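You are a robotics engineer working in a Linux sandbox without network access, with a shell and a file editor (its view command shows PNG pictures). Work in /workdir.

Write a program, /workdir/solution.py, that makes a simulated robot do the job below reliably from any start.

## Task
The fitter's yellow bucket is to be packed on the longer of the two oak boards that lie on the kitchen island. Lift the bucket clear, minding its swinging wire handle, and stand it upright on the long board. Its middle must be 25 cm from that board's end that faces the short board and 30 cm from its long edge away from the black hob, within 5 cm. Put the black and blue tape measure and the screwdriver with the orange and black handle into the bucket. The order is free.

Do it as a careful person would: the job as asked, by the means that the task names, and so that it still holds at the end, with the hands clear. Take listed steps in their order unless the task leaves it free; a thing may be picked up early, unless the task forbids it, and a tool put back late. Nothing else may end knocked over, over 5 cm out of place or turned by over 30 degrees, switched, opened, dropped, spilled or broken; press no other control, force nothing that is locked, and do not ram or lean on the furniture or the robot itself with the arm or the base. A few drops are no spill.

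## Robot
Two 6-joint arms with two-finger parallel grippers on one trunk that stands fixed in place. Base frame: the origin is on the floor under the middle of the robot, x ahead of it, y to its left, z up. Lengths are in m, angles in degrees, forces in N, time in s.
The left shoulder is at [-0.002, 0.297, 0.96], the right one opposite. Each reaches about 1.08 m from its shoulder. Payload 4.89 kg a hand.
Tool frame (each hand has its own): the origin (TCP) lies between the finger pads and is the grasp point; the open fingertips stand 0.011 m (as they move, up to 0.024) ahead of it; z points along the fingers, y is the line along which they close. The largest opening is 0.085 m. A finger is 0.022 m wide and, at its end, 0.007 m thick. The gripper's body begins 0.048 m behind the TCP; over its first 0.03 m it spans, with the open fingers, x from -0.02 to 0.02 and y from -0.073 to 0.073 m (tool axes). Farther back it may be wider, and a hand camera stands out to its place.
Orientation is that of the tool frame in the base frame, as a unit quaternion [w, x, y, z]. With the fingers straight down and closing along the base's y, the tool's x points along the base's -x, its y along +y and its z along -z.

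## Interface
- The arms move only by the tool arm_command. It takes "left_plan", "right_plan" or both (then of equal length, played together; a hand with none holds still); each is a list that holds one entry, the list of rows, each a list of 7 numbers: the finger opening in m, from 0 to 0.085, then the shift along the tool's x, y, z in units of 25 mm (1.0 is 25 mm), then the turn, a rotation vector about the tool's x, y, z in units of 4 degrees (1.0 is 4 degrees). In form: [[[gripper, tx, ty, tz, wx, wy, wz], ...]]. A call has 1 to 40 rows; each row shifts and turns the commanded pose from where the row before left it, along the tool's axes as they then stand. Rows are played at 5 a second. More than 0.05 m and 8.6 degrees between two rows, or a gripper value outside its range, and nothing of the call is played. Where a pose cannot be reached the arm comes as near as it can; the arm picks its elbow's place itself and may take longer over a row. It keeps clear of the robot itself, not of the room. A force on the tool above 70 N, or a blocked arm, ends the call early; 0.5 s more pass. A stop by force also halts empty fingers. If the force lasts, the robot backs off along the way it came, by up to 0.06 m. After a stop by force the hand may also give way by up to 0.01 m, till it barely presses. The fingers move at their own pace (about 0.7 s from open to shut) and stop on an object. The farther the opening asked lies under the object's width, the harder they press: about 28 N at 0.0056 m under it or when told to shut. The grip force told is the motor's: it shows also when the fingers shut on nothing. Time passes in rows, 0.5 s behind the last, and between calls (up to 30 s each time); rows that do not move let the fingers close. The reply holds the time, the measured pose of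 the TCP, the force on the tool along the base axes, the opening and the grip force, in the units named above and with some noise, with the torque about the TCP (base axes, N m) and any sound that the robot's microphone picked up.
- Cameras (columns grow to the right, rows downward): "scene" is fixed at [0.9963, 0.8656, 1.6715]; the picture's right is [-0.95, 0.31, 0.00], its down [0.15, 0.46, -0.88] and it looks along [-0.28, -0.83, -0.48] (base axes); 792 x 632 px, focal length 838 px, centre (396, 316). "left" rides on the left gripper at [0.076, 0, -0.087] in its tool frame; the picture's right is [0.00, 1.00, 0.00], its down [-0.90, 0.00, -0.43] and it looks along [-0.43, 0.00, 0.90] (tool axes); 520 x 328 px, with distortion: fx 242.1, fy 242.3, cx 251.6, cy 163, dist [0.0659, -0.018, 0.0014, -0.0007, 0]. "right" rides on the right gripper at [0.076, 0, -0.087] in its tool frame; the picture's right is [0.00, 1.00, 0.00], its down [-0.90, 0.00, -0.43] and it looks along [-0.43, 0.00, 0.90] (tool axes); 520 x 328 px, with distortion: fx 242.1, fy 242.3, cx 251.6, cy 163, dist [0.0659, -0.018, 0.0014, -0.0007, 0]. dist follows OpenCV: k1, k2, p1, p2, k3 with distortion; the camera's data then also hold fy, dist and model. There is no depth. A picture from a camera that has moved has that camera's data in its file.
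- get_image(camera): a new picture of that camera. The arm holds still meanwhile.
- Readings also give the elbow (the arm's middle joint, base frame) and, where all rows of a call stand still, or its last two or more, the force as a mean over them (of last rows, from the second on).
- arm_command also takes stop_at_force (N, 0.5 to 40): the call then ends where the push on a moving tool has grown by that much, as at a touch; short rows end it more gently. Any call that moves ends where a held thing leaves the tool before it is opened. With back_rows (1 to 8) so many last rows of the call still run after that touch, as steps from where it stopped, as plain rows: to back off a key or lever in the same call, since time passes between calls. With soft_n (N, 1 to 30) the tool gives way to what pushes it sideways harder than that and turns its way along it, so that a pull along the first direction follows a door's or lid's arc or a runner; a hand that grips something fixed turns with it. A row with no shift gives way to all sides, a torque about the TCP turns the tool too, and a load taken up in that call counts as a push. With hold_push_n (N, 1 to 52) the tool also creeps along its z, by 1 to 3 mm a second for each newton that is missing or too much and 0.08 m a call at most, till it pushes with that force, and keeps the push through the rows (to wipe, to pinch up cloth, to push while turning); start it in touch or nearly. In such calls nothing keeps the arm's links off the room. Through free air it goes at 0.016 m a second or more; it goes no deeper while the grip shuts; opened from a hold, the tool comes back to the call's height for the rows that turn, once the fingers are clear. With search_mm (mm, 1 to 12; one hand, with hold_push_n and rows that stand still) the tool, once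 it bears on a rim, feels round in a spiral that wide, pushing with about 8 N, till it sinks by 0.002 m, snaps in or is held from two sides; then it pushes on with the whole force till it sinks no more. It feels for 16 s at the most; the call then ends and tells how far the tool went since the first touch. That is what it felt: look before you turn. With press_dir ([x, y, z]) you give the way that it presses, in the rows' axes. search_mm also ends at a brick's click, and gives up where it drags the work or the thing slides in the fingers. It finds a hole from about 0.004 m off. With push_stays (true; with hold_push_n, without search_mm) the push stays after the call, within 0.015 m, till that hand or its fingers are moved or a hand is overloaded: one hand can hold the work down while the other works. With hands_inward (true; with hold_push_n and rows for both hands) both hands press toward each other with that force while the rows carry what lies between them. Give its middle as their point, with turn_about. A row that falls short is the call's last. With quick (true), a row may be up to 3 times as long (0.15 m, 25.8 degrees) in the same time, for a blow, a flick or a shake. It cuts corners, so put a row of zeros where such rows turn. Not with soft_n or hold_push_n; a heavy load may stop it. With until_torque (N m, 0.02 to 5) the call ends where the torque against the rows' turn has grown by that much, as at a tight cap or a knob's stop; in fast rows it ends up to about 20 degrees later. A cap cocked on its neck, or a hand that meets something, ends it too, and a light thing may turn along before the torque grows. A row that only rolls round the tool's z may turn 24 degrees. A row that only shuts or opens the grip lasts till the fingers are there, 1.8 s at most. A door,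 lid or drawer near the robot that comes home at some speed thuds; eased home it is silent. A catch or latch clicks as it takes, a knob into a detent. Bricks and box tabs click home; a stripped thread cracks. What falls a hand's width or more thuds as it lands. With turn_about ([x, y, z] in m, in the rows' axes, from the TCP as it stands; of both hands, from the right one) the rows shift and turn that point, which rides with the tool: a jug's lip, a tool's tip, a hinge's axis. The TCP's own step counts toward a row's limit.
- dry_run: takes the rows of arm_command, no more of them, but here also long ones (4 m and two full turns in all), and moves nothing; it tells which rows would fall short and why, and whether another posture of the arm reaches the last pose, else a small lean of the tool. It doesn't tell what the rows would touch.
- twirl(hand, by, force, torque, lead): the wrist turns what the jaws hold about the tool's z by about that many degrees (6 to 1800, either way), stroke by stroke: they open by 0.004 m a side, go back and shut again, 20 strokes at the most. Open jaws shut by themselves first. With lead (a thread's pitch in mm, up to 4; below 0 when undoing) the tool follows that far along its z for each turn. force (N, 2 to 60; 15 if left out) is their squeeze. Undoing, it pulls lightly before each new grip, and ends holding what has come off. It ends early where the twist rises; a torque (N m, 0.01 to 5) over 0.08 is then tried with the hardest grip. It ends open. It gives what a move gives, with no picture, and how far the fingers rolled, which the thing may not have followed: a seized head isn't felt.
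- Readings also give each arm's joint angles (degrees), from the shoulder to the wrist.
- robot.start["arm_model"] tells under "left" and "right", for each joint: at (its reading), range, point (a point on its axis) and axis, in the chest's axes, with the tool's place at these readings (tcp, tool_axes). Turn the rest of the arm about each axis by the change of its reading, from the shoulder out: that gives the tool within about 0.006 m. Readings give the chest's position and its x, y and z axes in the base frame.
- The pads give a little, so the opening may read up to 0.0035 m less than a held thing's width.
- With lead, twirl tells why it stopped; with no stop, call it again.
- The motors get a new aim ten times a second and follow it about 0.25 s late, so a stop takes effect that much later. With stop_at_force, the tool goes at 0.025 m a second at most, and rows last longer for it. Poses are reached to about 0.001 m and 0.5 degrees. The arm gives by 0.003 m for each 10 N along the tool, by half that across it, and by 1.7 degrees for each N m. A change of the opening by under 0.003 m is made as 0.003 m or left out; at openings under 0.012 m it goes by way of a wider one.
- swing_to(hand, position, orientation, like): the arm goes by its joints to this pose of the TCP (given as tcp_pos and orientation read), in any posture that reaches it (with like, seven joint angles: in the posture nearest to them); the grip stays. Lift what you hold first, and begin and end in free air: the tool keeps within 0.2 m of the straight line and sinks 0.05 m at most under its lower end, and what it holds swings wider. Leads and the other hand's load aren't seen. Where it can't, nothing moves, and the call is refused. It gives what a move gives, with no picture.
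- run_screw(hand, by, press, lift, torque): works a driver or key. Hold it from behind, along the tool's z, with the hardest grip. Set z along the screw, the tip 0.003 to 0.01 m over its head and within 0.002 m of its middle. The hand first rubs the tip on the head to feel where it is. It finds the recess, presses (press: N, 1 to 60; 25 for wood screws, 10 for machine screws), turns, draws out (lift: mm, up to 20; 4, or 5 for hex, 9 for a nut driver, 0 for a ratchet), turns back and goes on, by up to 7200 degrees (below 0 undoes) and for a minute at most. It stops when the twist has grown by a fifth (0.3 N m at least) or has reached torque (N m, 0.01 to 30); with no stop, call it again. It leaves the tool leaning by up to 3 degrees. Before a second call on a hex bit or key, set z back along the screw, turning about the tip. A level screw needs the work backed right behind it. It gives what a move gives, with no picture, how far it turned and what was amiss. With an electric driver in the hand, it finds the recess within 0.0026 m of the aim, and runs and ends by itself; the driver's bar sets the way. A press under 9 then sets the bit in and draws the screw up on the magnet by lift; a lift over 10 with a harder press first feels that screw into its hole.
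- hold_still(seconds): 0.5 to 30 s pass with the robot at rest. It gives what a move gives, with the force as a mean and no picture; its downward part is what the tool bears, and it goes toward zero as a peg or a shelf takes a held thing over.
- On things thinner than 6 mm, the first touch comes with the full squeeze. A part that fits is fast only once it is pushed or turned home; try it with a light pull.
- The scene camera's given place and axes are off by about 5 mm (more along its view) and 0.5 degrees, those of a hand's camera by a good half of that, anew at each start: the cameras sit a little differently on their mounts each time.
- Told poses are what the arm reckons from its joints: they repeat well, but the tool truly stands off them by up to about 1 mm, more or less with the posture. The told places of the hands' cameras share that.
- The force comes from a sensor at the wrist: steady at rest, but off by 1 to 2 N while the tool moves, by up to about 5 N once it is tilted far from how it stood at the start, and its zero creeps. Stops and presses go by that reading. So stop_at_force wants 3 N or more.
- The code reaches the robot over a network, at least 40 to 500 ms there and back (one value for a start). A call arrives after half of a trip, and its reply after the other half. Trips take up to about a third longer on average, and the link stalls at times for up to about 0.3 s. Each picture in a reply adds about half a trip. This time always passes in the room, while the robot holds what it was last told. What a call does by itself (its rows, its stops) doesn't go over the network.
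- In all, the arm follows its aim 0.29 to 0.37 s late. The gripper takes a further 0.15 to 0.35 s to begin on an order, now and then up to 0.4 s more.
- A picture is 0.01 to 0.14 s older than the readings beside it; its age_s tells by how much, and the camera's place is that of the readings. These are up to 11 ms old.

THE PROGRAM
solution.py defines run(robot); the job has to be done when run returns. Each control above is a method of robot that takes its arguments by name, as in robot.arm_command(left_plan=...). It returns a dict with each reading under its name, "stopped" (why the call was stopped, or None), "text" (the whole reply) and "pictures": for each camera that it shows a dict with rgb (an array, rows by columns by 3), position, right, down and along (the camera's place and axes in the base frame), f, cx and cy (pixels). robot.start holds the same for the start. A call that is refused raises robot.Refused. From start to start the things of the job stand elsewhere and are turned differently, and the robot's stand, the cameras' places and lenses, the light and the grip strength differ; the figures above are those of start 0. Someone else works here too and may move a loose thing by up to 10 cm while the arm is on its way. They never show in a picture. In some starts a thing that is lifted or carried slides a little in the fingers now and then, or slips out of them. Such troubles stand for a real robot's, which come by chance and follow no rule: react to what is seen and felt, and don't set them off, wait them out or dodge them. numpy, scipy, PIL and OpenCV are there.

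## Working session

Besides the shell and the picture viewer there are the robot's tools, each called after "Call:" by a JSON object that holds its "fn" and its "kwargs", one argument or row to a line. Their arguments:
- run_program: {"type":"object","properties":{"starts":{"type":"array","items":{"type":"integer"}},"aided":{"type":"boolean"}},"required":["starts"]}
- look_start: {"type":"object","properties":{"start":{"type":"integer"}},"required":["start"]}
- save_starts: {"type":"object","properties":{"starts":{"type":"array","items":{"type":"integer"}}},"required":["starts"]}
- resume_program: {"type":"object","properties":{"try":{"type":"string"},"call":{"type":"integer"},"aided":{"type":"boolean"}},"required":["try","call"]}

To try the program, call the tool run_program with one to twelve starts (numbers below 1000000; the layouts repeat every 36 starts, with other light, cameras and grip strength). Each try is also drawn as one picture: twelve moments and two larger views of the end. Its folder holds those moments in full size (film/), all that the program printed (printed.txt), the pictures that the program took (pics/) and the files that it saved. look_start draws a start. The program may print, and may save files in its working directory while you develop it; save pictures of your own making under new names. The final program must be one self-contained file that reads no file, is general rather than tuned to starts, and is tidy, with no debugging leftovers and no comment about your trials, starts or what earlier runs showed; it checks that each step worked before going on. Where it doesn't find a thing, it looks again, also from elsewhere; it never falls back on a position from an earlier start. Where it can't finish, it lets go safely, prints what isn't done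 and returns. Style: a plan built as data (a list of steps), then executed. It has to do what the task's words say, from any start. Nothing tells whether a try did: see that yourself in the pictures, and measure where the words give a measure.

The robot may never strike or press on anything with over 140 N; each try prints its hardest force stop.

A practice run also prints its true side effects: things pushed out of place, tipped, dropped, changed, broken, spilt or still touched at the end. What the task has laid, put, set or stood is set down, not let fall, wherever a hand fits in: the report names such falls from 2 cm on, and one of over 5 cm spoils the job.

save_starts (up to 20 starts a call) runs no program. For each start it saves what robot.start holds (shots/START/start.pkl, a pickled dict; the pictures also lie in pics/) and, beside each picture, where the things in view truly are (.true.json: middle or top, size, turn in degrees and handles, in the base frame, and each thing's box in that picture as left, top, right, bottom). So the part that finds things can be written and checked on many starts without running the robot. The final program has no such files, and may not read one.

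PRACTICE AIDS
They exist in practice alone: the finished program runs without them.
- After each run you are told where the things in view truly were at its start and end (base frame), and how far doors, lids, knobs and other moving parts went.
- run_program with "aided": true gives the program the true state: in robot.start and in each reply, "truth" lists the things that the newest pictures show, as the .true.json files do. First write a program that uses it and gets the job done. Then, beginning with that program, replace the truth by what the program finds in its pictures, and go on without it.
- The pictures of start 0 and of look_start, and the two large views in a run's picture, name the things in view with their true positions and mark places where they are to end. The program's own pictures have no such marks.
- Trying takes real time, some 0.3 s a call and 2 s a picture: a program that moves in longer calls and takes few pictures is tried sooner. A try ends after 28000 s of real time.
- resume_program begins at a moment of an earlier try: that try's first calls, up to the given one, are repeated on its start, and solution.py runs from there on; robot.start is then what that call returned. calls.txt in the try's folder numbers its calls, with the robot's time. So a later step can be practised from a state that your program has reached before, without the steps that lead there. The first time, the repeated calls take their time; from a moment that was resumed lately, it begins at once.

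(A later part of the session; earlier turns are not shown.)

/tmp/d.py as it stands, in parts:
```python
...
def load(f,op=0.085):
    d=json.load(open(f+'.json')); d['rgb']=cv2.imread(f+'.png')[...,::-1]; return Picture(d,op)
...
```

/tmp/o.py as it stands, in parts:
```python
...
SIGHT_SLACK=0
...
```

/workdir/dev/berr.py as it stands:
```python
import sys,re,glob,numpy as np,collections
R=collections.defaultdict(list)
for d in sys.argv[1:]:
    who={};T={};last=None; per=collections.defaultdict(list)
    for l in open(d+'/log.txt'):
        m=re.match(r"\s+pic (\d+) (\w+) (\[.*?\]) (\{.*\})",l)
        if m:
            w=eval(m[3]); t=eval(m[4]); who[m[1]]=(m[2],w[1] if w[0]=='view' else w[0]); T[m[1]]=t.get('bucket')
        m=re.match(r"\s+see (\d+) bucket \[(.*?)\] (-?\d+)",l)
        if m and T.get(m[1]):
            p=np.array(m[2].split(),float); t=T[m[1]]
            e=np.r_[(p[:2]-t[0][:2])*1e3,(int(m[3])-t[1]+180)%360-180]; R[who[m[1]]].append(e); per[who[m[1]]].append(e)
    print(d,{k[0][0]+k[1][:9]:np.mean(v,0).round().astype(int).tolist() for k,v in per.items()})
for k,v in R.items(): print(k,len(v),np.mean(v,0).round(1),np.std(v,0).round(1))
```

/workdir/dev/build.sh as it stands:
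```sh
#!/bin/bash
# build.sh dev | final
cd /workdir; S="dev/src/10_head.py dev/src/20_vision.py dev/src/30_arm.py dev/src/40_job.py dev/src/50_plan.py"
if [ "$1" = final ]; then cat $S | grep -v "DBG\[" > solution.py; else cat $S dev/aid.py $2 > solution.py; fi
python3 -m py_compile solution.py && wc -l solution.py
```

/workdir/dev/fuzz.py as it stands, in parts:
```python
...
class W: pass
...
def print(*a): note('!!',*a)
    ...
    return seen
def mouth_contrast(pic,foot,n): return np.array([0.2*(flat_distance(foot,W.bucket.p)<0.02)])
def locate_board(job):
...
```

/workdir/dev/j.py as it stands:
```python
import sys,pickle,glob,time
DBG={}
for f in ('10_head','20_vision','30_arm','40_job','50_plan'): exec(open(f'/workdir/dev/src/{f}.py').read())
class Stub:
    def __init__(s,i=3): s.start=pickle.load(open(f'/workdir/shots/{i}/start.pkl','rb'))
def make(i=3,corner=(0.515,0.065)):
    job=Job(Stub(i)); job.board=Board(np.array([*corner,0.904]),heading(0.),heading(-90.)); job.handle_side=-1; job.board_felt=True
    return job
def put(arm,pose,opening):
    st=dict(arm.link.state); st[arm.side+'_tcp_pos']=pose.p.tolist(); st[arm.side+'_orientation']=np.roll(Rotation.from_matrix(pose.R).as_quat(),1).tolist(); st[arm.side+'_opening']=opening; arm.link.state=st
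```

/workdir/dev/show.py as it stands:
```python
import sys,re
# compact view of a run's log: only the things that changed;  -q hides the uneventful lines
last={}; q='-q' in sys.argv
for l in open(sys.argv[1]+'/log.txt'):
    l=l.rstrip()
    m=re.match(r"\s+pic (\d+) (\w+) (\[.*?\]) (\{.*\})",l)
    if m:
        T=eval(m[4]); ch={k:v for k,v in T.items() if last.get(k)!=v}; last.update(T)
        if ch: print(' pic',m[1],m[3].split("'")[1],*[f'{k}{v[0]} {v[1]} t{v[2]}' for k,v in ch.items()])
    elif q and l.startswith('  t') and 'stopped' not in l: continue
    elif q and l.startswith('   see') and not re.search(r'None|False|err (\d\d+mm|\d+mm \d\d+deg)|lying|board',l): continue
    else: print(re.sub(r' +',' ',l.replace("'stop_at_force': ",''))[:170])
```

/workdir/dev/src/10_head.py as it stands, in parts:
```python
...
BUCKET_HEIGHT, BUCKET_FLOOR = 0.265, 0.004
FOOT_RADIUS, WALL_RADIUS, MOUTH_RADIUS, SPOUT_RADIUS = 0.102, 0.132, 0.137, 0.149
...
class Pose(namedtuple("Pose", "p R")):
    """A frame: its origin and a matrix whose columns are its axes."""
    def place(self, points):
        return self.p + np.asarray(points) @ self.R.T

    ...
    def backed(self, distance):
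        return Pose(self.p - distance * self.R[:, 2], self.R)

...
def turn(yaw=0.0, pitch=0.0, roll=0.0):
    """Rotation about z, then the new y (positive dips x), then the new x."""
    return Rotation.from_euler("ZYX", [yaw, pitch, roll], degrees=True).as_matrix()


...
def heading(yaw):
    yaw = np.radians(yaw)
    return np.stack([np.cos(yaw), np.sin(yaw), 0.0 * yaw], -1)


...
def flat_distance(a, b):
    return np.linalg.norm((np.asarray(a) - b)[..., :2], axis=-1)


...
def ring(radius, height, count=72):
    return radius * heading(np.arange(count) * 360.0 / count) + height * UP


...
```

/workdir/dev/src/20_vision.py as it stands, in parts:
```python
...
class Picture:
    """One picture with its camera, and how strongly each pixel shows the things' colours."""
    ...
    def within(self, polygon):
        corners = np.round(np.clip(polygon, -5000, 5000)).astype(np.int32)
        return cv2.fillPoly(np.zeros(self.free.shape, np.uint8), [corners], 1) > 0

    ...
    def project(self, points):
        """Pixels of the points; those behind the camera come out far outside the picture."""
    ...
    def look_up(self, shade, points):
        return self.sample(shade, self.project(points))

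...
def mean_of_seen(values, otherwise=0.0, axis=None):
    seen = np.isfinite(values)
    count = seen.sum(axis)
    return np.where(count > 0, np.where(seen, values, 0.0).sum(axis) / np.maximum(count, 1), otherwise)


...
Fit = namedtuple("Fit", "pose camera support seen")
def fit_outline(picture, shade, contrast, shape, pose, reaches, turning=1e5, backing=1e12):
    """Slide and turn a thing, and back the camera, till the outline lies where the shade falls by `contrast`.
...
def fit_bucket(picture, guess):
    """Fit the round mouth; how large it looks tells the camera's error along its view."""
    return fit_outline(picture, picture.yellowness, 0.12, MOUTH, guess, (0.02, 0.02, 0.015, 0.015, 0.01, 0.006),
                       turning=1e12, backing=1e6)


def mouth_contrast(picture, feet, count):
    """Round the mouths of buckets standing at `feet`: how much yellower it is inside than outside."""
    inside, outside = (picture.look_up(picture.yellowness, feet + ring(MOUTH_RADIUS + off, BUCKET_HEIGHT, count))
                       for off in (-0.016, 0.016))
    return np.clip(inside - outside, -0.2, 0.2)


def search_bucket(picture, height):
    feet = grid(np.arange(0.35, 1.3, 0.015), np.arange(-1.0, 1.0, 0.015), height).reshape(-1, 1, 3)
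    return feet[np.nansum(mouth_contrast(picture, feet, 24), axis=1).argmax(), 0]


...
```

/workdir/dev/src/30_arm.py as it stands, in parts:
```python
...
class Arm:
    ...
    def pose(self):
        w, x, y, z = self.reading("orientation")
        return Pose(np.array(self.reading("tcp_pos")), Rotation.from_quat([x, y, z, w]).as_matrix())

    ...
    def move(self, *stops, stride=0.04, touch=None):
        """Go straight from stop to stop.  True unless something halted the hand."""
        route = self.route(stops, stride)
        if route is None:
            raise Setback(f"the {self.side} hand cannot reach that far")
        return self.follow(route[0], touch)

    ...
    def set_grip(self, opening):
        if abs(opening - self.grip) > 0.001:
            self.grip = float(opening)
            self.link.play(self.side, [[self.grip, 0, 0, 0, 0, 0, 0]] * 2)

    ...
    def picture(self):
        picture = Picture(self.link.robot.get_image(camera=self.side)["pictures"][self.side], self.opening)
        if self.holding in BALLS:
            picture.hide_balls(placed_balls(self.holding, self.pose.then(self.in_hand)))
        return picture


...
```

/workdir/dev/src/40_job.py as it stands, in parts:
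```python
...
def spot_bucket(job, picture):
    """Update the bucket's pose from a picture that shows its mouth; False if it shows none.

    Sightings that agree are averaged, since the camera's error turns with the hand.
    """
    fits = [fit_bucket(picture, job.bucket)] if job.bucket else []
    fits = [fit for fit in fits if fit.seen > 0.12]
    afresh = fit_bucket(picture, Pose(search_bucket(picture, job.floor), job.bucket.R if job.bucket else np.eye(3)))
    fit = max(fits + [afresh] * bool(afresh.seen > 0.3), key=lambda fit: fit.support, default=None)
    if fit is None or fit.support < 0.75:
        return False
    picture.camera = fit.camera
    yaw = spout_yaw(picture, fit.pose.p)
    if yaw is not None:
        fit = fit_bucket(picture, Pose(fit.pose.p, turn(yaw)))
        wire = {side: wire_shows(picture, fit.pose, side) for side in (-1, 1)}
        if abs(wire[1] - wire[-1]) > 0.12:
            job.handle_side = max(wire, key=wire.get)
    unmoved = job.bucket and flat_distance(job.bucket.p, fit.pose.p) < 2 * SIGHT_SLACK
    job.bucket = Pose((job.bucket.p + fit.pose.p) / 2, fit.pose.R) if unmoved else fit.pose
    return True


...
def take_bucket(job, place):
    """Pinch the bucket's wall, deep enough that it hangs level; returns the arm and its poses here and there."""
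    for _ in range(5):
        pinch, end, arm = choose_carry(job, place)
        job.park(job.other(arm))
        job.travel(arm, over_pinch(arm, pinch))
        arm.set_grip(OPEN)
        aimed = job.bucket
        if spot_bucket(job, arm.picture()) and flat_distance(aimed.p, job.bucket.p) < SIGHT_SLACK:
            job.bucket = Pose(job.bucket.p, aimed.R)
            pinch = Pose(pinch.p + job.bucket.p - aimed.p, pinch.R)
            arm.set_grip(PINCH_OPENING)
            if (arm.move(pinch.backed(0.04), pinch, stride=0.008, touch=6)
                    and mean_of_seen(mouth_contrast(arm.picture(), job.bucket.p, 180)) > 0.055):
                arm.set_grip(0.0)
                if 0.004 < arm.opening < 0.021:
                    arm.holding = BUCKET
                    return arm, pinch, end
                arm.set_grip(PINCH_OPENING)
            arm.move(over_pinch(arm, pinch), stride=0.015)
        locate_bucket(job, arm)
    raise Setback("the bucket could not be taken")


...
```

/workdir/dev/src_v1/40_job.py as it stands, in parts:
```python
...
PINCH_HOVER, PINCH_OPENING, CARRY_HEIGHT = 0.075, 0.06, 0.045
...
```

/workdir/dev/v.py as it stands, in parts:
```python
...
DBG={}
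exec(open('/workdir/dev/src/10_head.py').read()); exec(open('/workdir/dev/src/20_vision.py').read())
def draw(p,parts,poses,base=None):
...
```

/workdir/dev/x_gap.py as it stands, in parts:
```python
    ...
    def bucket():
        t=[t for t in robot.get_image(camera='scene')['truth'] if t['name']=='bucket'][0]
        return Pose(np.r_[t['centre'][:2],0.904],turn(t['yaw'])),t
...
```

View /tmp/m.png

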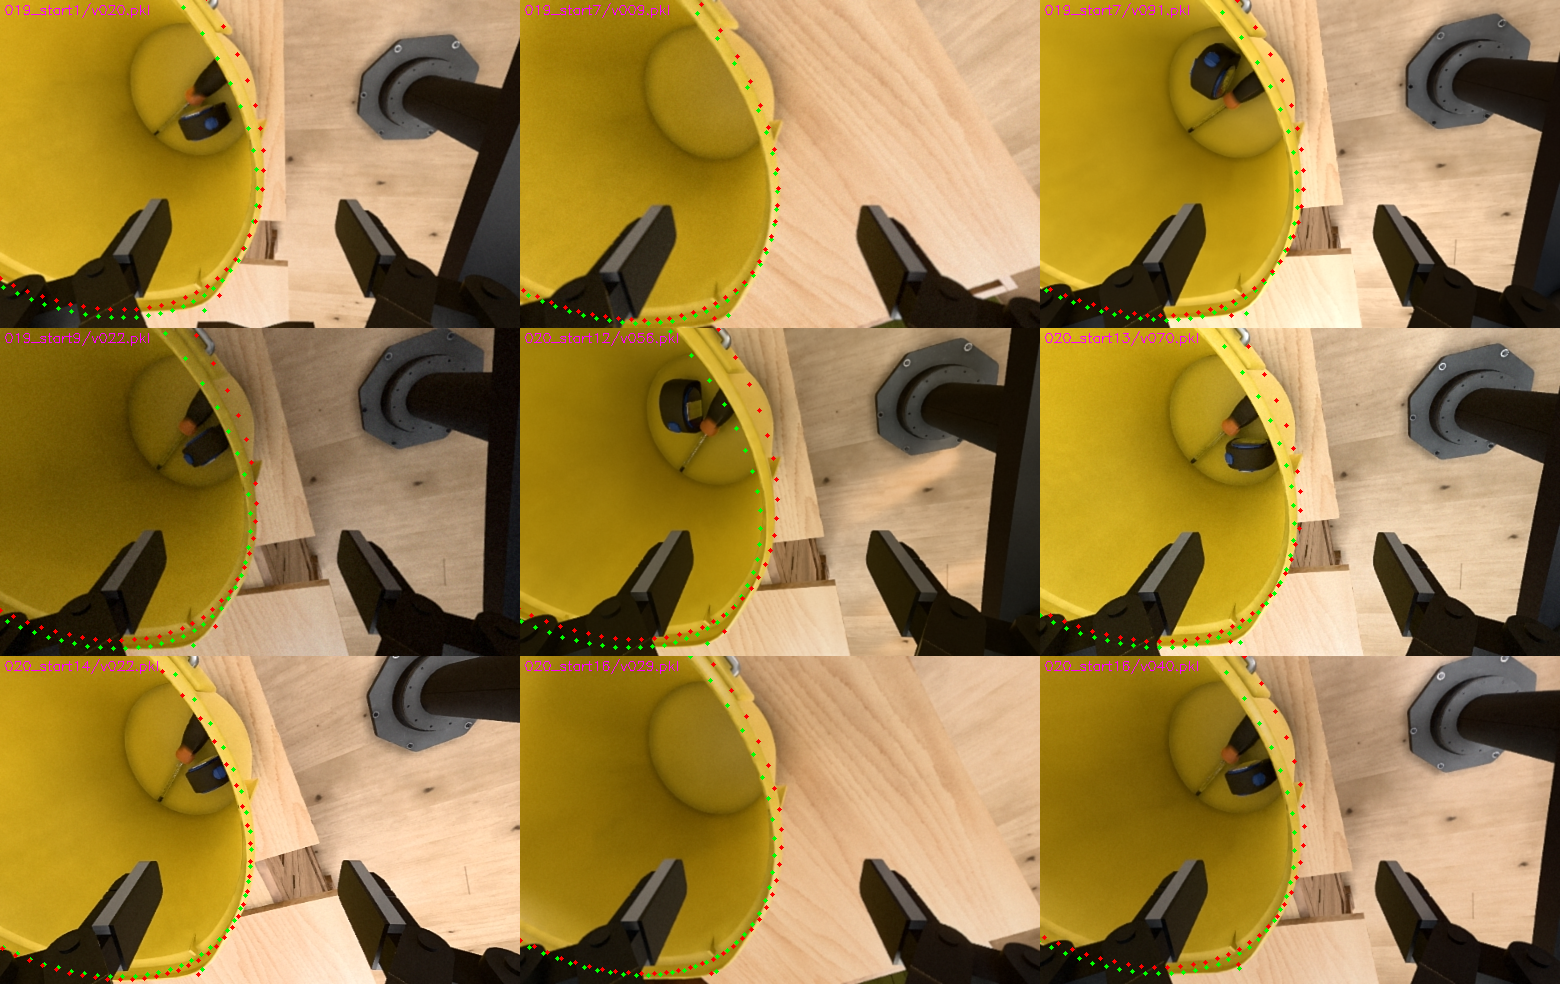

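```bash
cd /workdir; export OMP_NUM_THREADS=1 OPENBLAS_NUM_THREADS=1; cat > /tmp/t2.py <<'EOF'
exec(open('/workdir/dev/j.py').read())
import collections
rng=np.random.default_rng(1); A=collections.defaultdict(list); M0=MOUTH
variants=[M0]+[np.r_[M0,ring(r,h)] for r,h in ((0.099,0.004),(0.102,0.004),(0.105,0.004))]
for f in sorted(glob.glob('runs/019*/v*.pkl')+glob.glob('runs/02[02]*/v*.pkl')):
    v=pickle.load(open(f,'rb')); t=v['truth'].get('bucket'); w=[x for x in v['who'] if x in('locate_bucket','look_into_bucket','take_bucket','lower_into_bucket')]
    if not t or not w or w[0]=='take_bucket' and v['opening']<0.07: continue
    T=np.r_[t['centre'][:2],0.904]; p=Picture(v['pic'],v['opening'])
    for k in range(3 if w[0]=='take_bucket' else 1):
        g=Pose(T+np.r_[rng.normal(0,0.004,2),0],turn(t['yaw']+rng.normal(0,4))); row=[]
        for MOUTH in variants:
            a=fit_bucket(p,g); row.append([flat_distance(a.pose.p,T)*1e3,a.support,a.seen])
        A[w[0]].append(row)
np.set_printoptions(suppress=True,linewidth=200)
for k,v in A.items():
    v=np.array(v); print(k,len(v),'\n err mean',v[...,0].mean(0).round(1),'max',v[...,0].max(0).round(1),'\n sup mean',v[...,1].mean(0).round(2),'min',v[...,1].min(0).round(2),'seen min',v[...,2].min(0).round(2))
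EOF
python3 /tmp/t2.py 2>&1 | grep -v -i warn | cut -c1-200
```

```text
locate_bucket 116 
 err mean [3.6 4.1 3.4 3. ] max [10.   9.9  8.5  8.5] 
 sup mean [0.93 0.91 0.92 0.92] min [0.81 0.63 0.64 0.63] seen min [0.91 0.94 0.94 0.94]
take_bucket 129 
 err mean [5.7 8.2 7.2 6.3] max [23.2 14.4 14.4 15.6] 
 sup mean [0.93 0.8  0.8  0.8 ] min [0.71 0.47 0.45 0.48] seen min [0.13 0.48 0.47 0.47]
lower_into_bucket 50 
 err mean [1.7 1.7 1.7 1.7] max [5.9 5.9 5.9 5.9] 
 sup mean [0.93 0.93 0.93 0.93] min [0.85 0.85 0.85 0.85] seen min [0.41 0.41 0.41 0.41]
look_into_bucket 90 
 err mean [2.5 2.5 2.4 2.4] max [7.3 7.3 7.3 7.3] 
 sup mean [0.99 0.98 0.98 0.98] min [0.87 0.83 0.86 0.87] seen min [0.38 0.38 0.38 0.38]
```

```bash
cd /workdir; export OMP_NUM_THREADS=1 OPENBLAS_NUM_THREADS=1; cat > /tmp/t3.py <<'EOF'
exec(open('/workdir/dev/j.py').read())
import collections
rng=np.random.default_rng(1); A=collections.defaultdict(list)
def masked(p,g,r,reaches=(0.02,0.02,0.015,0.015,0.01,0.006)):
    p=copy(p)
    if r: p.free=p.free&~p.within(p.project(g.place(ring(r,0.0))))
    return fit_outline(p,p.yellowness,0.12,MOUTH,g,reaches,turning=1e12,backing=1e6)
for f in sorted(glob.glob('runs/019*/v*.pkl')+glob.glob('runs/02[012]*/v*.pkl')):
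    v=pickle.load(open(f,'rb')); t=v['truth'].get('bucket'); w=[x for x in v['who'] if x in('locate_bucket','look_into_bucket','take_bucket','lower_into_bucket')]
    if not t or not w or w[0]=='take_bucket' and v['opening']<0.07: continue
    T=np.r_[t['centre'][:2],0.904]; p=Picture(v['pic'],v['opening'])
    for k in range(4 if w[0]=='take_bucket' else 1):
        g=Pose(T+np.r_[rng.normal(0,0.004,2),0],turn(t['yaw']+rng.normal(0,4))); row=[]
        for r,re in [(0,(0.02,0.02,0.015,0.015,0.01,0.006)),(0.11,(0.02,0.02,0.015,0.015,0.01,0.006)),(0.125,(0.02,0.02,0.015,0.015,0.01,0.006)),(0.14,(0.02,0.02,0.015,0.015,0.01,0.006)),(0.125,(0.012,0.01,0.006)),(0,(0.012,0.01,0.006))]:
            a=masked(p,g,r,re); row.append([flat_distance(a.pose.p,T)*1e3,a.support,a.seen])
        A[w[0]].append(row)
np.set_printoptions(suppress=True,linewidth=200)
for k,v in A.items():
    v=np.array(v); print(k,len(v),'\n err mean',v[...,0].mean(0).round(1),'p95',np.percentile(v[...,0],95,axis=0).round(1),'max',v[...,0].max(0).round(1),'\n sup mean',v[...,1].mean(0).round(2),'min',v[...,1].min(0).round(2),'seen min',v[...,2].min(0).round(2))
EOF
python3 /tmp/t3.py 2>&1 | grep -v -i warn | cut -c1-200
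```

```text
locate_bucket 163 
 err mean [3.5 3.7 3.7 3.6 3.5 3.3] p95 [7.1 7.2 7.1 7.  7.  7.1] max [10.  10.   9.8  9.7  9.5  9.6] 
 sup mean [0.93 0.97 0.98 0.98 0.98 0.94] min [0.83 0.89 0.89 0.9  0.92 0.84] seen min [0.9  0.78 0.77 0.74 0.77 0.9 ]
take_bucket 232 
 err mean [5.3 6.9 6.3 6.  5.7 4.3] p95 [13.  13.1 12.  10.4 10.9 10.2] max [23.7 16.9 21.6 21.6 13.6 13.4] 
 sup mean [0.94 0.99 0.99 0.99 0.99 0.94] min [0.73 0.79 0.75 0.82 0.8  0.68] seen min [0.13 0.1  0.09 0.08 0.09 0.13]
lower_into_bucket 57 
 err mean [1.8 1.8 1.8 1.8 1.8 1.8] p95 [5.  5.  5.  5.  5.1 5.1] max [6. 6. 6. 6. 6. 6.] 
 sup mean [0.93 0.93 0.93 0.93 0.93 0.93] min [0.8 0.8 0.8 0.8 0.8 0.8] seen min [0.4 0.4 0.4 0.4 0.4 0.4]
look_into_bucket 119 
 err mean [2.5 2.5 2.5 2.5 2.4 2.4] p95 [5.8 5.8 5.8 5.8 5.9 5.9] max [7.2 7.2 7.2 7.2 7.2 7.2] 
 sup mean [0.98 0.98 0.98 0.98 0.98 0.98] min [0.84 0.84 0.84 0.84 0.79 0.79] seen min [0.38 0.38 0.37 0.36 0.37 0.38]
```

```bash
cd /workdir; export OMP_NUM_THREADS=1 OPENBLAS_NUM_THREADS=1; cat > /tmp/t4.py <<'EOF'
exec(open('/workdir/dev/j.py').read())
import collections
rng=np.random.default_rng(1); A=collections.defaultdict(list)
for f in sorted(glob.glob('runs/019*/v*.pkl')+glob.glob('runs/02[012]*/v*.pkl')):
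    v=pickle.load(open(f,'rb')); t=v['truth'].get('bucket'); w=[x for x in v['who'] if x in('locate_bucket','look_into_bucket','take_bucket','lower_into_bucket')]
    if not t or not w or w[0]!='take_bucket': continue
    T=np.r_[t['centre'][:2],0.904]; p=Picture(v['pic'],v['opening']); kind='hover' if v['opening']>0.07 else 'pinch'
    tcp=np.array(v['state'][v['cam']+'_tcp_pos']); 
    if abs(flat_distance(tcp,T)-(0.14 if kind=='hover' else 0.13))>0.012: print('moved',f,kind,round(flat_distance(tcp,T),3)); continue
    for off in (0,0.005,0.01,0.02,0.03,0.05,0.08):
        for k in range(6):
            g=T+off*heading(rng.uniform(0,360)); A[kind,off].append(mean_of_seen(mouth_contrast(p,g,180)))
np.set_printoptions(suppress=True,linewidth=200)
for k,v in sorted(A.items()): print(k,len(v),np.percentile(v,[0,1,5,50,95,99,100]).round(3))
EOF
python3 /tmp/t4.py 2>&1 | grep -v -i warn | cut -c1-200
```

```text
moved runs/020_start14/v009.pkl hover 0.203
('hover', 0) 342 [0.155 0.155 0.157 0.198 0.2   0.2   0.2  ]
('hover', 0.005) 342 [0.119 0.147 0.156 0.198 0.2   0.2   0.2  ]
('hover', 0.01) 342 [0.072 0.136 0.151 0.187 0.2   0.2   0.2  ]
('hover', 0.02) 342 [0.001 0.021 0.061 0.151 0.2   0.2   0.2  ]
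('hover', 0.03) 342 [-0.099 -0.039  0.006  0.087  0.184  0.192  0.2  ]
('hover', 0.05) 342 [-0.064 -0.037 -0.001  0.067  0.152  0.174  0.181]
('hover', 0.08) 342 [-0.04  -0.022 -0.009  0.048  0.102  0.112  0.125]
('pinch', 0) 336 [0.074 0.074 0.127 0.199 0.2   0.2   0.2  ]
('pinch', 0.005) 336 [0.012 0.044 0.072 0.199 0.2   0.2   0.2  ]
('pinch', 0.01) 336 [-0.017  0.047  0.077  0.197  0.2    0.2    0.2  ]
('pinch', 0.02) 336 [-0.021 -0.015  0.008  0.19   0.2    0.2    0.2  ]
('pinch', 0.03) 336 [-0.023 -0.005  0.008  0.108  0.2    0.2    0.2  ]
('pinch', 0.05) 336 [-0.048 -0.03  -0.012  0.032  0.2    0.2    0.2  ]
('pinch', 0.08) 336 [-0.041 -0.022  0.     0.     0.148  0.2    0.2  ]
```

```bash
cd /workdir; export OMP_NUM_THREADS=1 OPENBLAS_NUM_THREADS=1; cat > /tmp/t5.py <<'EOF'
exec(open('/workdir/dev/j.py').read())
import collections
rng=np.random.default_rng(1); L=[]; A=collections.defaultdict(list)
for f in sorted(glob.glob('runs/019*/v*.pkl')+glob.glob('runs/02[012]*/v*.pkl')):
    v=pickle.load(open(f,'rb')); t=v['truth'].get('bucket'); w=[x for x in v['who'] if x in('locate_bucket','look_into_bucket','take_bucket','lower_into_bucket')]
    if not t or not w or w[0]!='take_bucket': continue
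    T=np.r_[t['centre'][:2],0.904]; p=Picture(v['pic'],v['opening'])
    if v['opening']>0.07:
        if 'start14/v009' in f: continue
        for off in (0.005,0.01,0.03,0.05):
            for k in range(5):
                g=T+off*heading(rng.uniform(0,360)); A[off].append((mean_of_seen(mouth_contrast(p,g,180)),flat_distance(fit_bucket(p,Pose(g,turn(t['yaw']))).pose.p,g)))
        continue
    im=np.ascontiguousarray(v['pic']['rgb'][...,::-1])
    for off,c in ((-0.016,(0,0,255)),(0.016,(255,0,0))):
        P=T+ring(MOUTH_RADIUS+off,BUCKET_HEIGHT,180); ok=np.isfinite(mouth_contrast(p,T,180))
        for (x,y),o in zip(p.project(P),ok): cv2.circle(im,(int(np.clip(x,-99,999)),int(np.clip(y,-99,999))),3 if o else 1,c,-1)
    s=mean_of_seen(mouth_contrast(p,T,180)); cv2.putText(im,f[5:]+' %.3f'%s,(4,14),0,0.45,(255,0,255),1); L.append((s,im))
L.sort(key=lambda x:x[0]); out=[i for _,i in L[:4]+L[-2:]]
cv2.imwrite('/tmp/m.png',np.vstack([np.hstack(out[i:i+3]) for i in range(0,len(out),3)]))
for k,v in A.items():
    v=np.array(v); print(k,[((v[:,0]>a)&(v[:,1]<b)).mean().round(3).item() for a,b in ((0.11,1),(0.11,0.035),(0.11,0.03),(0.11,0.025),(0.13,1))],v[:,1].max().round(3))
EOF
python3 /tmp/t5.py 2>&1 | grep -v -i warn | cut -c1-200
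```

```text
0.005 [1.0, 1.0, 1.0, 1.0, 0.993] 0.021
0.01 [1.0, 1.0, 1.0, 0.996, 0.996] 0.027
0.03 [0.4, 0.379, 0.207, 0.088, 0.312] 0.048
0.05 [0.175, 0.007, 0.007, 0.004, 0.077] 0.059
```

View /tmp/m.png

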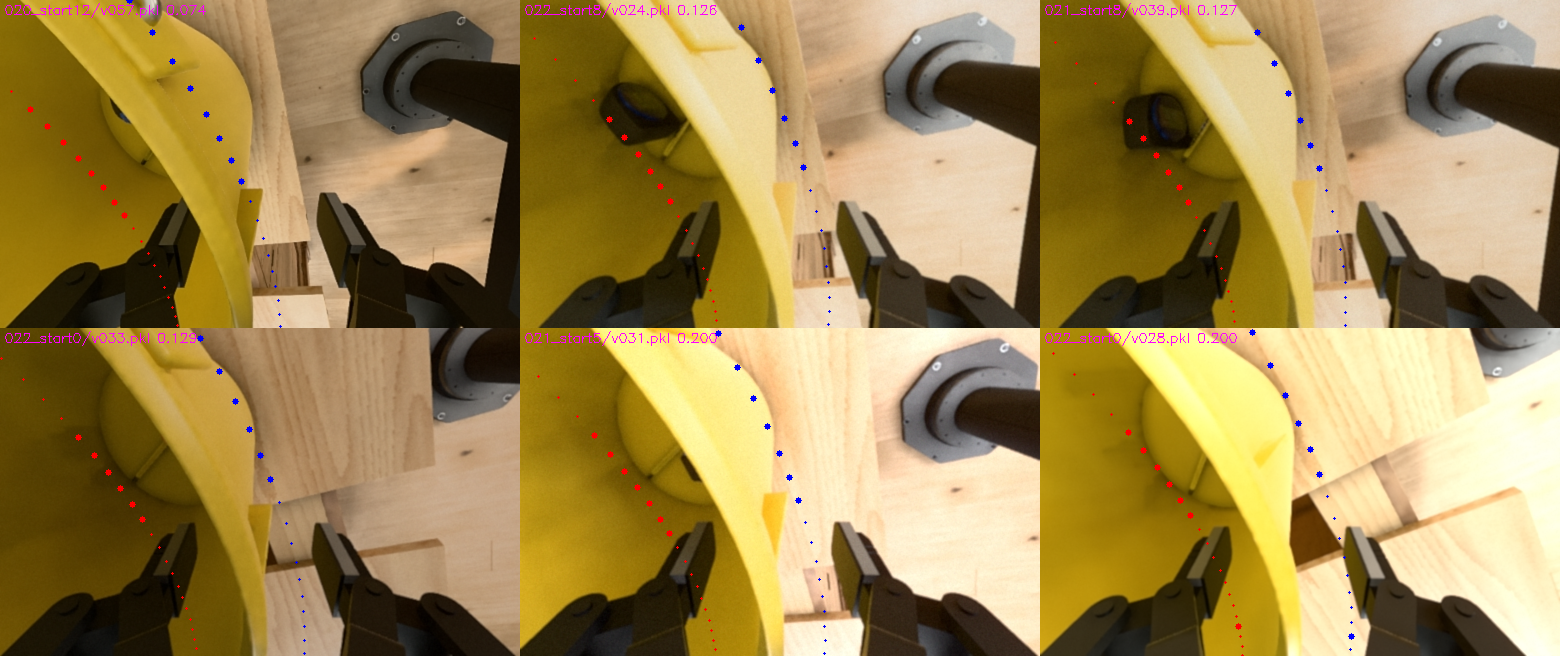

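```bash
cd /workdir; export OMP_NUM_THREADS=1 OPENBLAS_NUM_THREADS=1; cat > /tmp/t6.py <<'EOF'
exec(open('/workdir/dev/j.py').read())
import collections
rng=np.random.default_rng(1); A=collections.defaultdict(list)
def mc(p,feet,offs):
    a,b=(p.look_up(p.yellowness,feet+ring(MOUTH_RADIUS+o,BUCKET_HEIGHT,180)) for o in offs); return mean_of_seen(np.clip(a-b,-0.2,0.2))
O=[(-0.016,0.016),(-0.016,0.024),(-0.016,0.03),(-0.02,0.028),(-0.024,0.024)]
for f in sorted(glob.glob('runs/019*/v*.pkl')+glob.glob('runs/02[012]*/v*.pkl')):
    v=pickle.load(open(f,'rb')); t=v['truth'].get('bucket'); w=[x for x in v['who'] if x in('locate_bucket','look_into_bucket','take_bucket','lower_into_bucket')]
    if not t or not w or w[0]!='take_bucket' or 'start14/v009' in f: continue
    T=np.r_[t['centre'][:2],0.904]; p=Picture(v['pic'],v['opening']); c=p.camera; kind='hover' if v['opening']>0.07 else 'pinch'
    for off in (0.005,0.05,0.08):
        for k in range(20):
            p.camera=Pose(c.p+c.R@rng.normal(0,[0.002,0.002,0.003]),c.R)
            g=T+off*heading(rng.uniform(0,360)); A[kind,off].append([mc(p,g,o) for o in O])
np.set_printoptions(suppress=True,linewidth=200)
for k,v in sorted(A.items()):
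    v=np.array(v); print(k,'pass .055',(v>0.055).mean(0).round(3),'pass .1',(v>0.1).mean(0).round(3),'min',v.min(0).round(3))
EOF
python3 /tmp/t6.py 2>&1 | grep -v -i warn | cut -c1-200
```

```text
('hover', 0.005) pass .055 [1. 1. 1. 1. 1.] pass .1 [1. 1. 1. 1. 1.] min [0.111 0.15  0.148 0.151 0.156]
('hover', 0.05) pass .055 [0.571 0.667 0.711 0.702 0.69 ] pass .1 [0.248 0.4   0.481 0.492 0.487] min [-0.073 -0.067 -0.06  -0.051 -0.049]
('hover', 0.08) pass .055 [0.453 0.512 0.508 0.528 0.539] pass .1 [0.054 0.132 0.192 0.212 0.203] min [-0.049 -0.056 -0.126 -0.113 -0.042]
('pinch', 0.005) pass .055 [0.985 1.    1.    1.    1.   ] pass .1 [0.921 0.996 0.999 1.    1.   ] min [0.033 0.067 0.078 0.164 0.103]
('pinch', 0.05) pass .055 [0.386 0.422 0.46  0.441 0.435] pass .1 [0.261 0.317 0.388 0.372 0.362] min [-0.046 -0.056 -0.041 -0.05  -0.084]
('pinch', 0.08) pass .055 [0.221 0.221 0.228 0.22  0.206] pass .1 [0.141 0.158 0.181 0.187 0.175] min [-0.056 -0.061 -0.072 -0.085 -0.084]
```

```bash
cd /workdir; export OMP_NUM_THREADS=1 OPENBLAS_NUM_THREADS=1; python3 - <<'EOF'
def sub(f,a,b):
    s=open(f).read(); assert s.count(a)==1,(a,s.count(a)); open(f,'w').write(s.replace(a,b))
V='dev/src/20_vision.py'; J='dev/src/40_job.py'
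sub(V,'''def mouth_contrast(picture, feet, count):''','''def mouth_contrast(picture, feet, count, margins):''')
sub(V,'''                       for off in (-0.016, 0.016))
    return np.clip(inside - outside, -0.2, 0.2)
''','''                       for off in margins)
    return np.clip(inside - outside, -0.2, 0.2)


def rim_in_place(picture, bucket):
    """Whether a picture from close by the rim shows it where it is expected."""
    return mean_of_seen(mouth_contrast(picture, bucket.p, 180, (-0.02, 0.028))) > 0.11
''')
sub(V,"mouth_contrast(picture, feet, 24), axis=1)","mouth_contrast(picture, feet, 24, (-0.016, 0.016)), axis=1)")
sub(J,'''        aimed = job.bucket
        if spot_bucket(job, arm.picture()) and flat_distance(aimed.p, job.bucket.p) < SIGHT_SLACK:
            job.bucket = Pose(job.bucket.p, aimed.R)
            pinch = Pose(pinch.p + job.bucket.p - aimed.p, pinch.R)
            arm.set_grip(PINCH_OPENING)
            if (arm.move(pinch.backed(0.04), pinch, stride=0.008, touch=6)
                    and mean_of_seen(mouth_contrast(arm.picture(), job.bucket.p, 180)) > 0.055):
''','''        picture = arm.picture()
        shift = flat_distance(fit_bucket(picture, job.bucket).pose.p, job.bucket.p)
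        if shift < 0.03 and rim_in_place(picture, job.bucket):
            arm.set_grip(PINCH_OPENING)
            if arm.move(pinch.backed(0.04), pinch, stride=0.008, touch=6) and rim_in_place(arm.picture(), job.bucket):
''')
sub(J,'''    fits = [fit_bucket(picture, job.bucket)] if job.bucket else []
    fits = [fit for fit in fits if fit.seen > 0.12]
    afresh = fit_bucket(picture, Pose(search_bucket(picture, job.floor), job.bucket.R if job.bucket else np.eye(3)))
    fit = max(fits + [afresh] * bool(afresh.seen > 0.3), key=lambda fit: fit.support, default=None)
    if fit is None or fit.support < 0.75:
        return False
''','''    afresh = Pose(search_bucket(picture, job.floor), job.bucket.R if job.bucket else np.eye(3))
    fit = max((fit_bucket(picture, guess) for guess in (job.bucket, afresh) if guess),
              key=lambda fit: fit.support * (fit.seen > 0.25))
    if fit.support < 0.72 or fit.seen <= 0.25:
        return False
''')
sub('dev/fuzz.py','def mouth_contrast(pic,foot,n): return np.array([0.2*(flat_distance(foot,W.bucket.p)<0.02)])','def rim_in_place(pic,b): return flat_distance(b.p,W.bucket.p)<0.02\ndef fit_bucket(pic,b): return Fit(W.bucket,None,1,1)')
EOF
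sed -i "s/    if not t or not w or w\[0\]=='take_bucket' and v\['opening'\]<0.07: continue/    if not t or not w or w[0]=='take_bucket': continue/" /tmp/o.py
(python3 /tmp/o.py 2>&1 | grep -v -i warn | tail -10) & python3 dev/fuzz.py 0 8; wait
cat > /tmp/fp.py <<'EOF'
exec(open('/workdir/dev/j.py').read())
class Jb: floor=0.904
n=bad=0
for f in sorted(glob.glob('runs/019*/v*.pkl')+glob.glob('runs/02[012]*/v*.pkl'))[::2]:
    v=pickle.load(open(f,'rb')); t=v['truth'].get('bucket'); w=[x for x in v['who'] if x in('locate_bucket','look_into_bucket','take_bucket','lower_into_bucket')]
    if w: continue
    j=Jb(); j.bucket=None; j.handle_side=None; ok=spot_bucket(j,Picture(v['pic'],v['opening'])); n+=1
    if ok and (not t or flat_distance(j.bucket.p,t['centre'])>0.02): bad+=1; print(f,v['who'][1:4],j.bucket.p.round(2),t and t['centre'])
print(n,bad)
EOF
python3 /tmp/fp.py 2>&1 | grep -v -i warn | tail
```

```text
0 ok slips 1 carries 2 calls 88 8s    
1 ok slips 6 carries 2 calls 126 15s    
2 ok slips 2 carries 3 calls 131 11s    ['the tape measure has to be stood up first.']
3 ok slips 0 carries 2 calls 78 5s    
4 ok slips 2 carries 2 calls 102 9s    
5 ok slips 3 carries 2 calls 121 13s    ['the hand finds no way into the bucket with the screwdriver.']
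6 ok slips 0 carries 2 calls 75 5s    
7 ok slips 7 carries 2 calls 150 16s    
1356 1121 [0.014 0.017 0.025 0.049 0.061]
290 0
```

```bash
cd /workdir; cp -r dev/src dev/src_v5; dev/build.sh dev
```

```text
1542 solution.py
```

Call:
{"fn": "run_program", "kwargs": {
  "starts": [43,37,40,44,45,46,47,48],
  "aided": true
}}

```text
start 43: the program ran to its end; ended at 323 s after 107 calls; force stops 0; side effects: none; picture: runs/024_start43/film.png
truly, at the start (base frame, m): bucket middle [0.85, 0.29, 1.036], turned 0.0 degrees; long oak board top [0.9, -0.516, 0.904], turned -90.0 degrees; tape measure middle [0.803, -0.168, 0.937], turned 66.0 degrees; cross screwdriver middle [0.664, -0.249, 0.919], turned 114.0 degrees
truly, at the end (base frame, m): bucket middle [0.861, -0.232, 1.036], turned 34.0 degrees
truly, parts that move: bucket handle turns from 93 (shut) to -93 (open) degrees: 93 at the start, 93 to 93 on the way, 93 at the end
The packed bucket stands at its place.

start 37: the program ran to its end; ended at 323 s after 113 calls; force stops 0; side effects: none; picture: runs/024_start37/film.png
truly, at the start (base frame, m): bucket middle [0.85, 0.34, 1.036], turned 0.0 degrees; long oak board top [0.9, -0.466, 0.904], turned -90.0 degrees; tape measure middle [0.7, -0.12, 0.937], turned 161.0 degrees; cross screwdriver middle [0.716, -0.236, 0.919], turned -147.0 degrees
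truly, at the end (base frame, m): bucket middle [0.864, -0.186, 1.036], turned 28.0 degrees
truly, parts that move: bucket handle turns from 93 (shut) to -93 (open) degrees: 93 at the start, 93 to 93 on the way, 93 at the end
The packed bucket stands at its place.

start 40: the program ran to its end; ended at 345 s after 125 calls; force stops 0; side effects: none; picture: runs/024_start40/film.png
truly, at the start (base frame, m): bucket middle [0.85, 0.29, 1.036], turned 0.0 degrees; long oak board top [0.9, -0.516, 0.904], turned -90.0 degrees; tape measure middle [0.615, -0.035, 0.937], turned -127.0 degrees; cross screwdriver middle [0.721, -0.382, 0.919], turned 132.0 degrees
truly, at the end (base frame, m): bucket middle [0.865, -0.23, 1.036], turned 30.0 degrees
truly, parts that move: bucket handle turns from 93 (shut) to -93 (open) degrees: 93 at the start, 93 to 93 on the way, 93 at the end; middle island door turns from 0 (shut) to 100 (open) degrees: 0 at the start, 0 to 0 on the way, 0 at the end
Could not set the screwdriver aside: the screwdriver has slipped out of the right hand.
The packed bucket stands at its place.

start 44: the program ran to its end; ended at 325 s after 112 calls; force stops 0; side effects: none; picture: runs/024_start44/film.png
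truly, at the start (base frame, m): bucket middle [0.8, 0.24, 1.036], turned 0.0 degrees; long oak board top [0.85, -0.566, 0.904], turned -90.0 degrees; tape measure middle [0.705, -0.146, 0.937], turned 52.0 degrees; cross screwdriver middle [0.655, -0.363, 0.919], turned -57.0 degrees
truly, at the end (base frame, m): bucket middle [0.817, -0.277, 1.036], turned 23.0 degrees; long oak board top [0.85, -0.566, 0.904], turned -90.0 degrees
truly, parts that move: right island door turns from 0 (shut) to 100 (open) degrees: 0 at the start, 0 to 0 on the way, 0 at the end; bucket handle turns from 93 (shut) to -93 (open) degrees: 93 at the start, 93 to 93 on the way, 93 at the end
The packed bucket stands at its place.

start 45: the program ran to its end; ended at 348 s after 114 calls; force stops 0; side effects: none; picture: runs/024_start45/film.png
truly, at the start (base frame, m): bucket middle [0.8, 0.29, 1.036], turned 0.0 degrees; long oak board top [0.85, -0.516, 0.904], turned -90.0 degrees; tape measure middle [0.695, -0.278, 0.937], turned 108.0 degrees; cross screwdriver middle [0.577, -0.22, 0.919], turned -109.0 degrees
truly, at the end (base frame, m): bucket middle [0.812, -0.24, 1.036], turned 20.0 degrees; long oak board top [0.85, -0.516, 0.904], turned -90.0 degrees
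truly, parts that move: right island door turns from 0 (shut) to 100 (open) degrees: 0 at the start, 0 to 0 on the way, 0 at the end; bucket handle turns from 93 (shut) to -93 (open) degrees: 93 at the start, 93 to 93 on the way, 93 at the end; middle island door turns from 0 (shut) to 100 (open) degrees: 0 at the start, 0 to 0 on the way, 0 at the end
The packed bucket stands at its place.

start 46: the program ran to its end; ended at 380 s after 131 calls; force stops 0; side effects: none; picture: runs/024_start46/film.png
truly, at the start (base frame, m): bucket middle [0.8, 0.29, 1.036], turned 0.0 degrees; long oak board top [0.85, -0.516, 0.904], turned -90.0 degrees; tape measure middle [0.818, -0.096, 0.937], turned 130.0 degrees; cross screwdriver middle [0.683, -0.373, 0.919], turned -97.0 degrees
truly, at the end (base frame, m): bucket middle [0.811, -0.237, 1.036], turned 29.0 degrees; long oak board top [0.85, -0.516, 0.904], turned -90.0 degrees
truly, parts that move: right island door turns from 0 (shut) to 100 (open) degrees: 0 at the start, 0 to 0 on the way, 0 at the end; bucket handle turns from 93 (shut) to -93 (open) degrees: 93 at the start, 93 to 93 on the way, 93 at the end
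Could not set the screwdriver aside: the screwdriver has slipped out of the right hand.
The packed bucket stands at its place.

start 47: the program ran to its end; ended at 361 s after 118 calls; force stops 0; side effects: none; picture: runs/024_start47/film.png
truly, at the start (base frame, m): bucket middle [0.8, 0.34, 1.036], turned 0.0 degrees; long oak board top [0.85, -0.466, 0.904], turned -90.0 degrees; tape measure middle [0.801, -0.034, 0.937], turned -69.0 degrees; cross screwdriver middle [0.611, -0.006, 0.919], turned -75.0 degrees
truly, at the end (base frame, m): bucket middle [0.818, -0.182, 1.036], turned 36.0 degrees; long oak board top [0.85, -0.466, 0.904], turned -90.0 degrees
truly, parts that move: bucket handle turns from 93 (shut) to -93 (open) degrees: 93 at the start, 93 to 93 on the way, 93 at the end; middle island door turns from 0 (shut) to 100 (open) degrees: 0 at the start, 0 to 0 on the way, 0 at the end
The packed bucket stands at its place.

start 48: the program ran to its end; ended at 319 s after 109 calls; force stops 0; side effects: none; picture: runs/024_start48/film.png
truly, at the start (base frame, m): bucket middle [0.8, 0.29, 1.036], turned 0.0 degrees; long oak board top [0.85, -0.516, 0.904], turned -90.0 degrees; tape measure middle [0.696, -0.106, 0.937], turned 179.0 degrees; cross screwdriver middle [0.614, -0.404, 0.919], turned -35.0 degrees
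truly, at the end (base frame, m): bucket middle [0.818, -0.221, 1.036], turned 38.0 degrees; long oak board top [0.85, -0.516, 0.904], turned -90.0 degrees
truly, parts that move: right island door turns from 0 (shut) to 100 (open) degrees: 0 at the start, 0 to 0 on the way, 0 at the end; bucket handle turns from 93 (shut) to -93 (open) degrees: 93 at the start, 93 to 93 on the way, 93 at the end
The packed bucket stands at its place.
```

```bash
cd /workdir; for s in 43 37 40 44 45 46 47 48; do echo "--- $s"; python3 dev/show.py runs/024_start$s -q | grep -v -E '^== |see board|stopped in row .*changed' | cut -c1-150 | grep -E 'see|WAY|HELD|LEANT|REACH|stopped|NEAR|!!' ; python3 dev/show.py runs/024_start$s -q | grep pic | tail -1 | cut -c1-170; done; python3 dev/berr.py runs/024_* | tail -8
```

```text
--- 43
 see 0 screwdriver [ 0.654 -0.243 0.92 ] 116 err 12mm 3deg [1. 1. 1. 0.85 2.07 0.41]
 WAY screwdriver z 0.971 at 233 gap [0.015] under 0.0 up 0.4 [-67. 15. 14. 0. 20.] 259
 HELD screwdriver [-1. -2. -0.] tilt 17 17
 WAY tape measure z 0.972 at 146 gap [0.013] under 0.003 up 1.2 [-51. 13. 5. 3. 11.] 249
 HELD tape measure [2. 1. 0.] tilt 19 19
!! The packed bucket stands at its place.
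 pic 22 view bucket[0.861, -0.232, 1.036] 34.0 t0 tape m[0.81, -0.211, 0.941] 15.0 t1 cross [0.863, -0.234, 0.931] 49.0 t33
--- 37
 see 0 tape measure [ 0.696 -0.116 0.937] -4 err 6mm 15deg [1. 1. 1. 0.95 0.24]
 see 0 screwdriver [ 0.708 -0.23 0.919] -152 err 10mm 4deg [1. 1. 1. 0.92 2.62 0.23]
 WAY screwdriver z 0.97 at 243 gap [0.015] under 0.0 up 0.4 [-68. 15. 14. 0. 20.] 278
 HELD screwdriver [-2. -2. 1.] tilt 17 17
 see 14 bucket False False -1 False
 NEAR EDGE 0.014 30
 HELD screwdriver [ 2. -0. 2.] tilt 30 29
 WAY screwdriver z 0.97 at 233 gap [0.015] under -0.0 up 0.8 [-70. 15. 14. 0. 20.] 263
 NEAR EDGE 0.015 35
 HELD screwdriver [-3. -2. 1.] tilt 13 12
 WAY tape measure z 0.974 at 134 gap [0.013] under 0.006 up 1.2 [-52. 13. 8. 6. 15.] 242
 HELD tape measure [2. 0. 1.] tilt 19 19
 see 25 screwdriver [ 0.856 -0.189 0.941] 46 err 11mm 0deg [ 0.62 1. 0.47 1.2 2.5 -0.02]
!! The packed bucket stands at its place.
 pic 24 view bucket[0.864, -0.186, 1.036] 28.0 t0 tape m[0.82, -0.154, 0.941] 176.0 t1 cross [0.867, -0.19, 0.926] 47.0 t56
--- 40
 see 0 screwdriver None None None
 NEAR EDGE 0.056 6
 NEAR EDGE 0.056 35
 t 86.8 right [0.7421, -0.5241, 0.9819] F [0.1, 0.0, 0.1] w 0.0 {} stopped in row 12 (right hand): the held thing left the tool; the commanded pose is
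!! Could not set the screwdriver aside: the screwdriver has slipped out of the right hand.
 WAY screwdriver z 0.97 at 233 gap [0.015] under 0.0 up 0.4 [-67. 15. 14. 0. 20.] 263
 HELD screwdriver [ 0. -1. 2.] tilt 24 17
 WAY tape measure z 0.97 at 146 gap [0.013] under 0.003 up 1.2 [-45. 13. 5. 3. 8.] 138
 HELD tape measure [-0. -0. 0.] tilt 19 19
!! The packed bucket stands at its place.
 pic 27 view bucket[0.865, -0.23, 1.036] 30.0 t0 tape m[0.814, -0.209, 0.941] -166.0 t1 cross [0.862, -0.229, 0.931] 52.0 t10
--- 44
 WAY screwdriver z 0.969 at 213 gap [0.016] under 0.0 up 0.4 [-71. 16. 14. 0. 20.] 244
 HELD screwdriver [-2. -1. 0.] tilt 17 16
 WAY tape measure z 0.971 at 119 gap [0.009] under 0.003 up 0.8 [-37. 9. 5. 3. 9.] 185
 HELD tape measure [1. 1. 0.] tilt 10 10
!! The packed bucket stands at its place.
 pic 24 view bucket[0.817, -0.277, 1.036] 23.0 t0 tape m[0.786, -0.244, 0.941] 2.0 t1 cross [0.815, -0.276, 0.932] 30.0 t7
--- 45
 NEAR EDGE 0.081 6
 NEAR EDGE 0.081 42
 WAY screwdriver z 0.97 at 213 gap [0.016] under 0.0 up 0.4 [-72. 16. 14. 0. 20.] 248
 HELD screwdriver [-3. -5. 1.] tilt 17 17
 WAY tape measure z 0.969 at 130 gap [0.012] under 0.0 up 0.8 [-46. 12. 2. 0. 7.] 293
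 HELD tape measure [3. 1. 1.] tilt 10 10
 see 25 tape measure [ 0.779 -0.225 0.946] 38 err 8mm 27deg [0.88 0.88 1. 0.98 0.02]
!! The packed bucket stands at its place.
 pic 24 view bucket[0.812, -0.24, 1.036] 20.0 t0 tape m[0.78, -0.217, 0.941] 11.0 t1 cross [0.812, -0.241, 0.931] 23.0 t7
--- 46
 see 0 screwdriver [ 0.673 -0.377 0.919] -103 err 11mm 5deg [0.88 1. 0.82 0.99 2.23 0.12]
 t 98.8 right [0.6896, -0.3724, 0.981] F [0.3, -0.6, -0.4] w 0.0 {} stopped in row 13 (right hand): the held thing left the tool; the commanded pose i
!! Could not set the screwdriver aside: the screwdriver has slipped out of the right hand.
 see 10 screwdriver [ 0.656 -0.398 0.919] -130 err 12mm 0deg [0.92 0.92 1. 0.83 2.24 0.66]
 WAY screwdriver z 0.971 at 204 gap [0.016] under 0.0 up 0.4 [-71. 16. 14. 0. 20.] 276
 HELD screwdriver [-4. -2. -1.] tilt 25 16
 WAY tape measure z 0.972 at 121 gap [0.01] under 0.003 up 0.8 [-40. 10. 5. 3. 11.] 226
 HELD tape measure [2. 0. 0.] tilt 10 10
!! The packed bucket stands at its place.
 pic 27 view bucket[0.811, -0.237, 1.036] 29.0 t0 tape m[0.779, -0.205, 0.941] -1.0 t1 cross [0.811, -0.238, 0.933] 19.0 t14
--- 47
 see 7 screwdriver [0.641 0.026 0.919] 101 err 108mm 173deg [0.66 0.87 0.61 1.26 2.94 0.12]
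 WAY screwdriver z 0.97 at 213 gap [0.016] under 0.0 up 0.4 [-72. 16. 14. 0. 20.] 277
 HELD screwdriver [-0. -3. 1.] tilt 17 17
 WAY tape measure z 0.968 at 132 gap [0.009] under 0.0 up 0.8 [-43. 9. 2. 0. 11.] 255
 HELD tape measure [-1. -1. 1.] tilt 10 10
!! The packed bucket stands at its place.
 pic 25 view bucket[0.818, -0.182, 1.036] 36.0 t0 tape m[0.778, -0.156, 0.941] -169.0 t1 cross [0.819, -0.186, 0.933] 28.0 t20
--- 48
 NEAR EDGE 0.056 6
 NEAR EDGE 0.057 56
 WAY screwdriver z 0.969 at 213 gap [0.016] under 0.0 up 0.4 [-73. 16. 14. 0. 20.] 261
 HELD screwdriver [-2. -1. 1.] tilt 21 16
 WAY tape measure z 0.971 at 120 gap [0.009] under 0.003 up 0.8 [-38. 9. 5. 3. 10.] 174
 HELD tape measure [ 1. -1. 1.] tilt 10 10
!! The packed bucket stands at its place.
 pic 22 view bucket[0.818, -0.221, 1.036] 38.0 t0 tape m[0.783, -0.185, 0.941] -176.0 t1 cross [0.819, -0.224, 0.931] 32.0 t30
runs/024_start45 {'llocate_bu': [2, 1, 0], 'rlocate_bu': [-2, -1, 0], 'rlower_int': [-2, -1, -1], 'rlook_into': [-1, -1, 1]}
runs/024_start46 {'llocate_bu': [0, 2, 0], 'rlocate_bu': [-2, -4, 0], 'rlower_int': [-2, -2, -2], 'rlook_into': [-1, -2, -2]}
runs/024_start47 {'llocate_bu': [3, 0, -2], 'rlocate_bu': [-3, -3, -2], 'rlower_int': [-2, -1, 0], 'rlook_into': [-1, -1, -1]}
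runs/024_start48 {'llocate_bu': [3, 0, -2], 'rlocate_bu': [-2, 0, -2], 'rlower_int': [-2, 1, 0], 'rlook_into': [-1, 3, 0]}
('left', 'locate_bucket') 12 [-0.3 -0.3 -1.6] [2.4 1.7 1.1]
('right', 'locate_bucket') 17 [-1.5 -0.9 -1.1] [1.6 2.6 1.3]
('right', 'lower_into_bucket') 16 [-1.4 -0.2 -0.2] [1.2 1.6 1.8]
('right', 'look_into_bucket') 24 [-1.   0.1 -0.4] [1.4 1.6 1.4]
```

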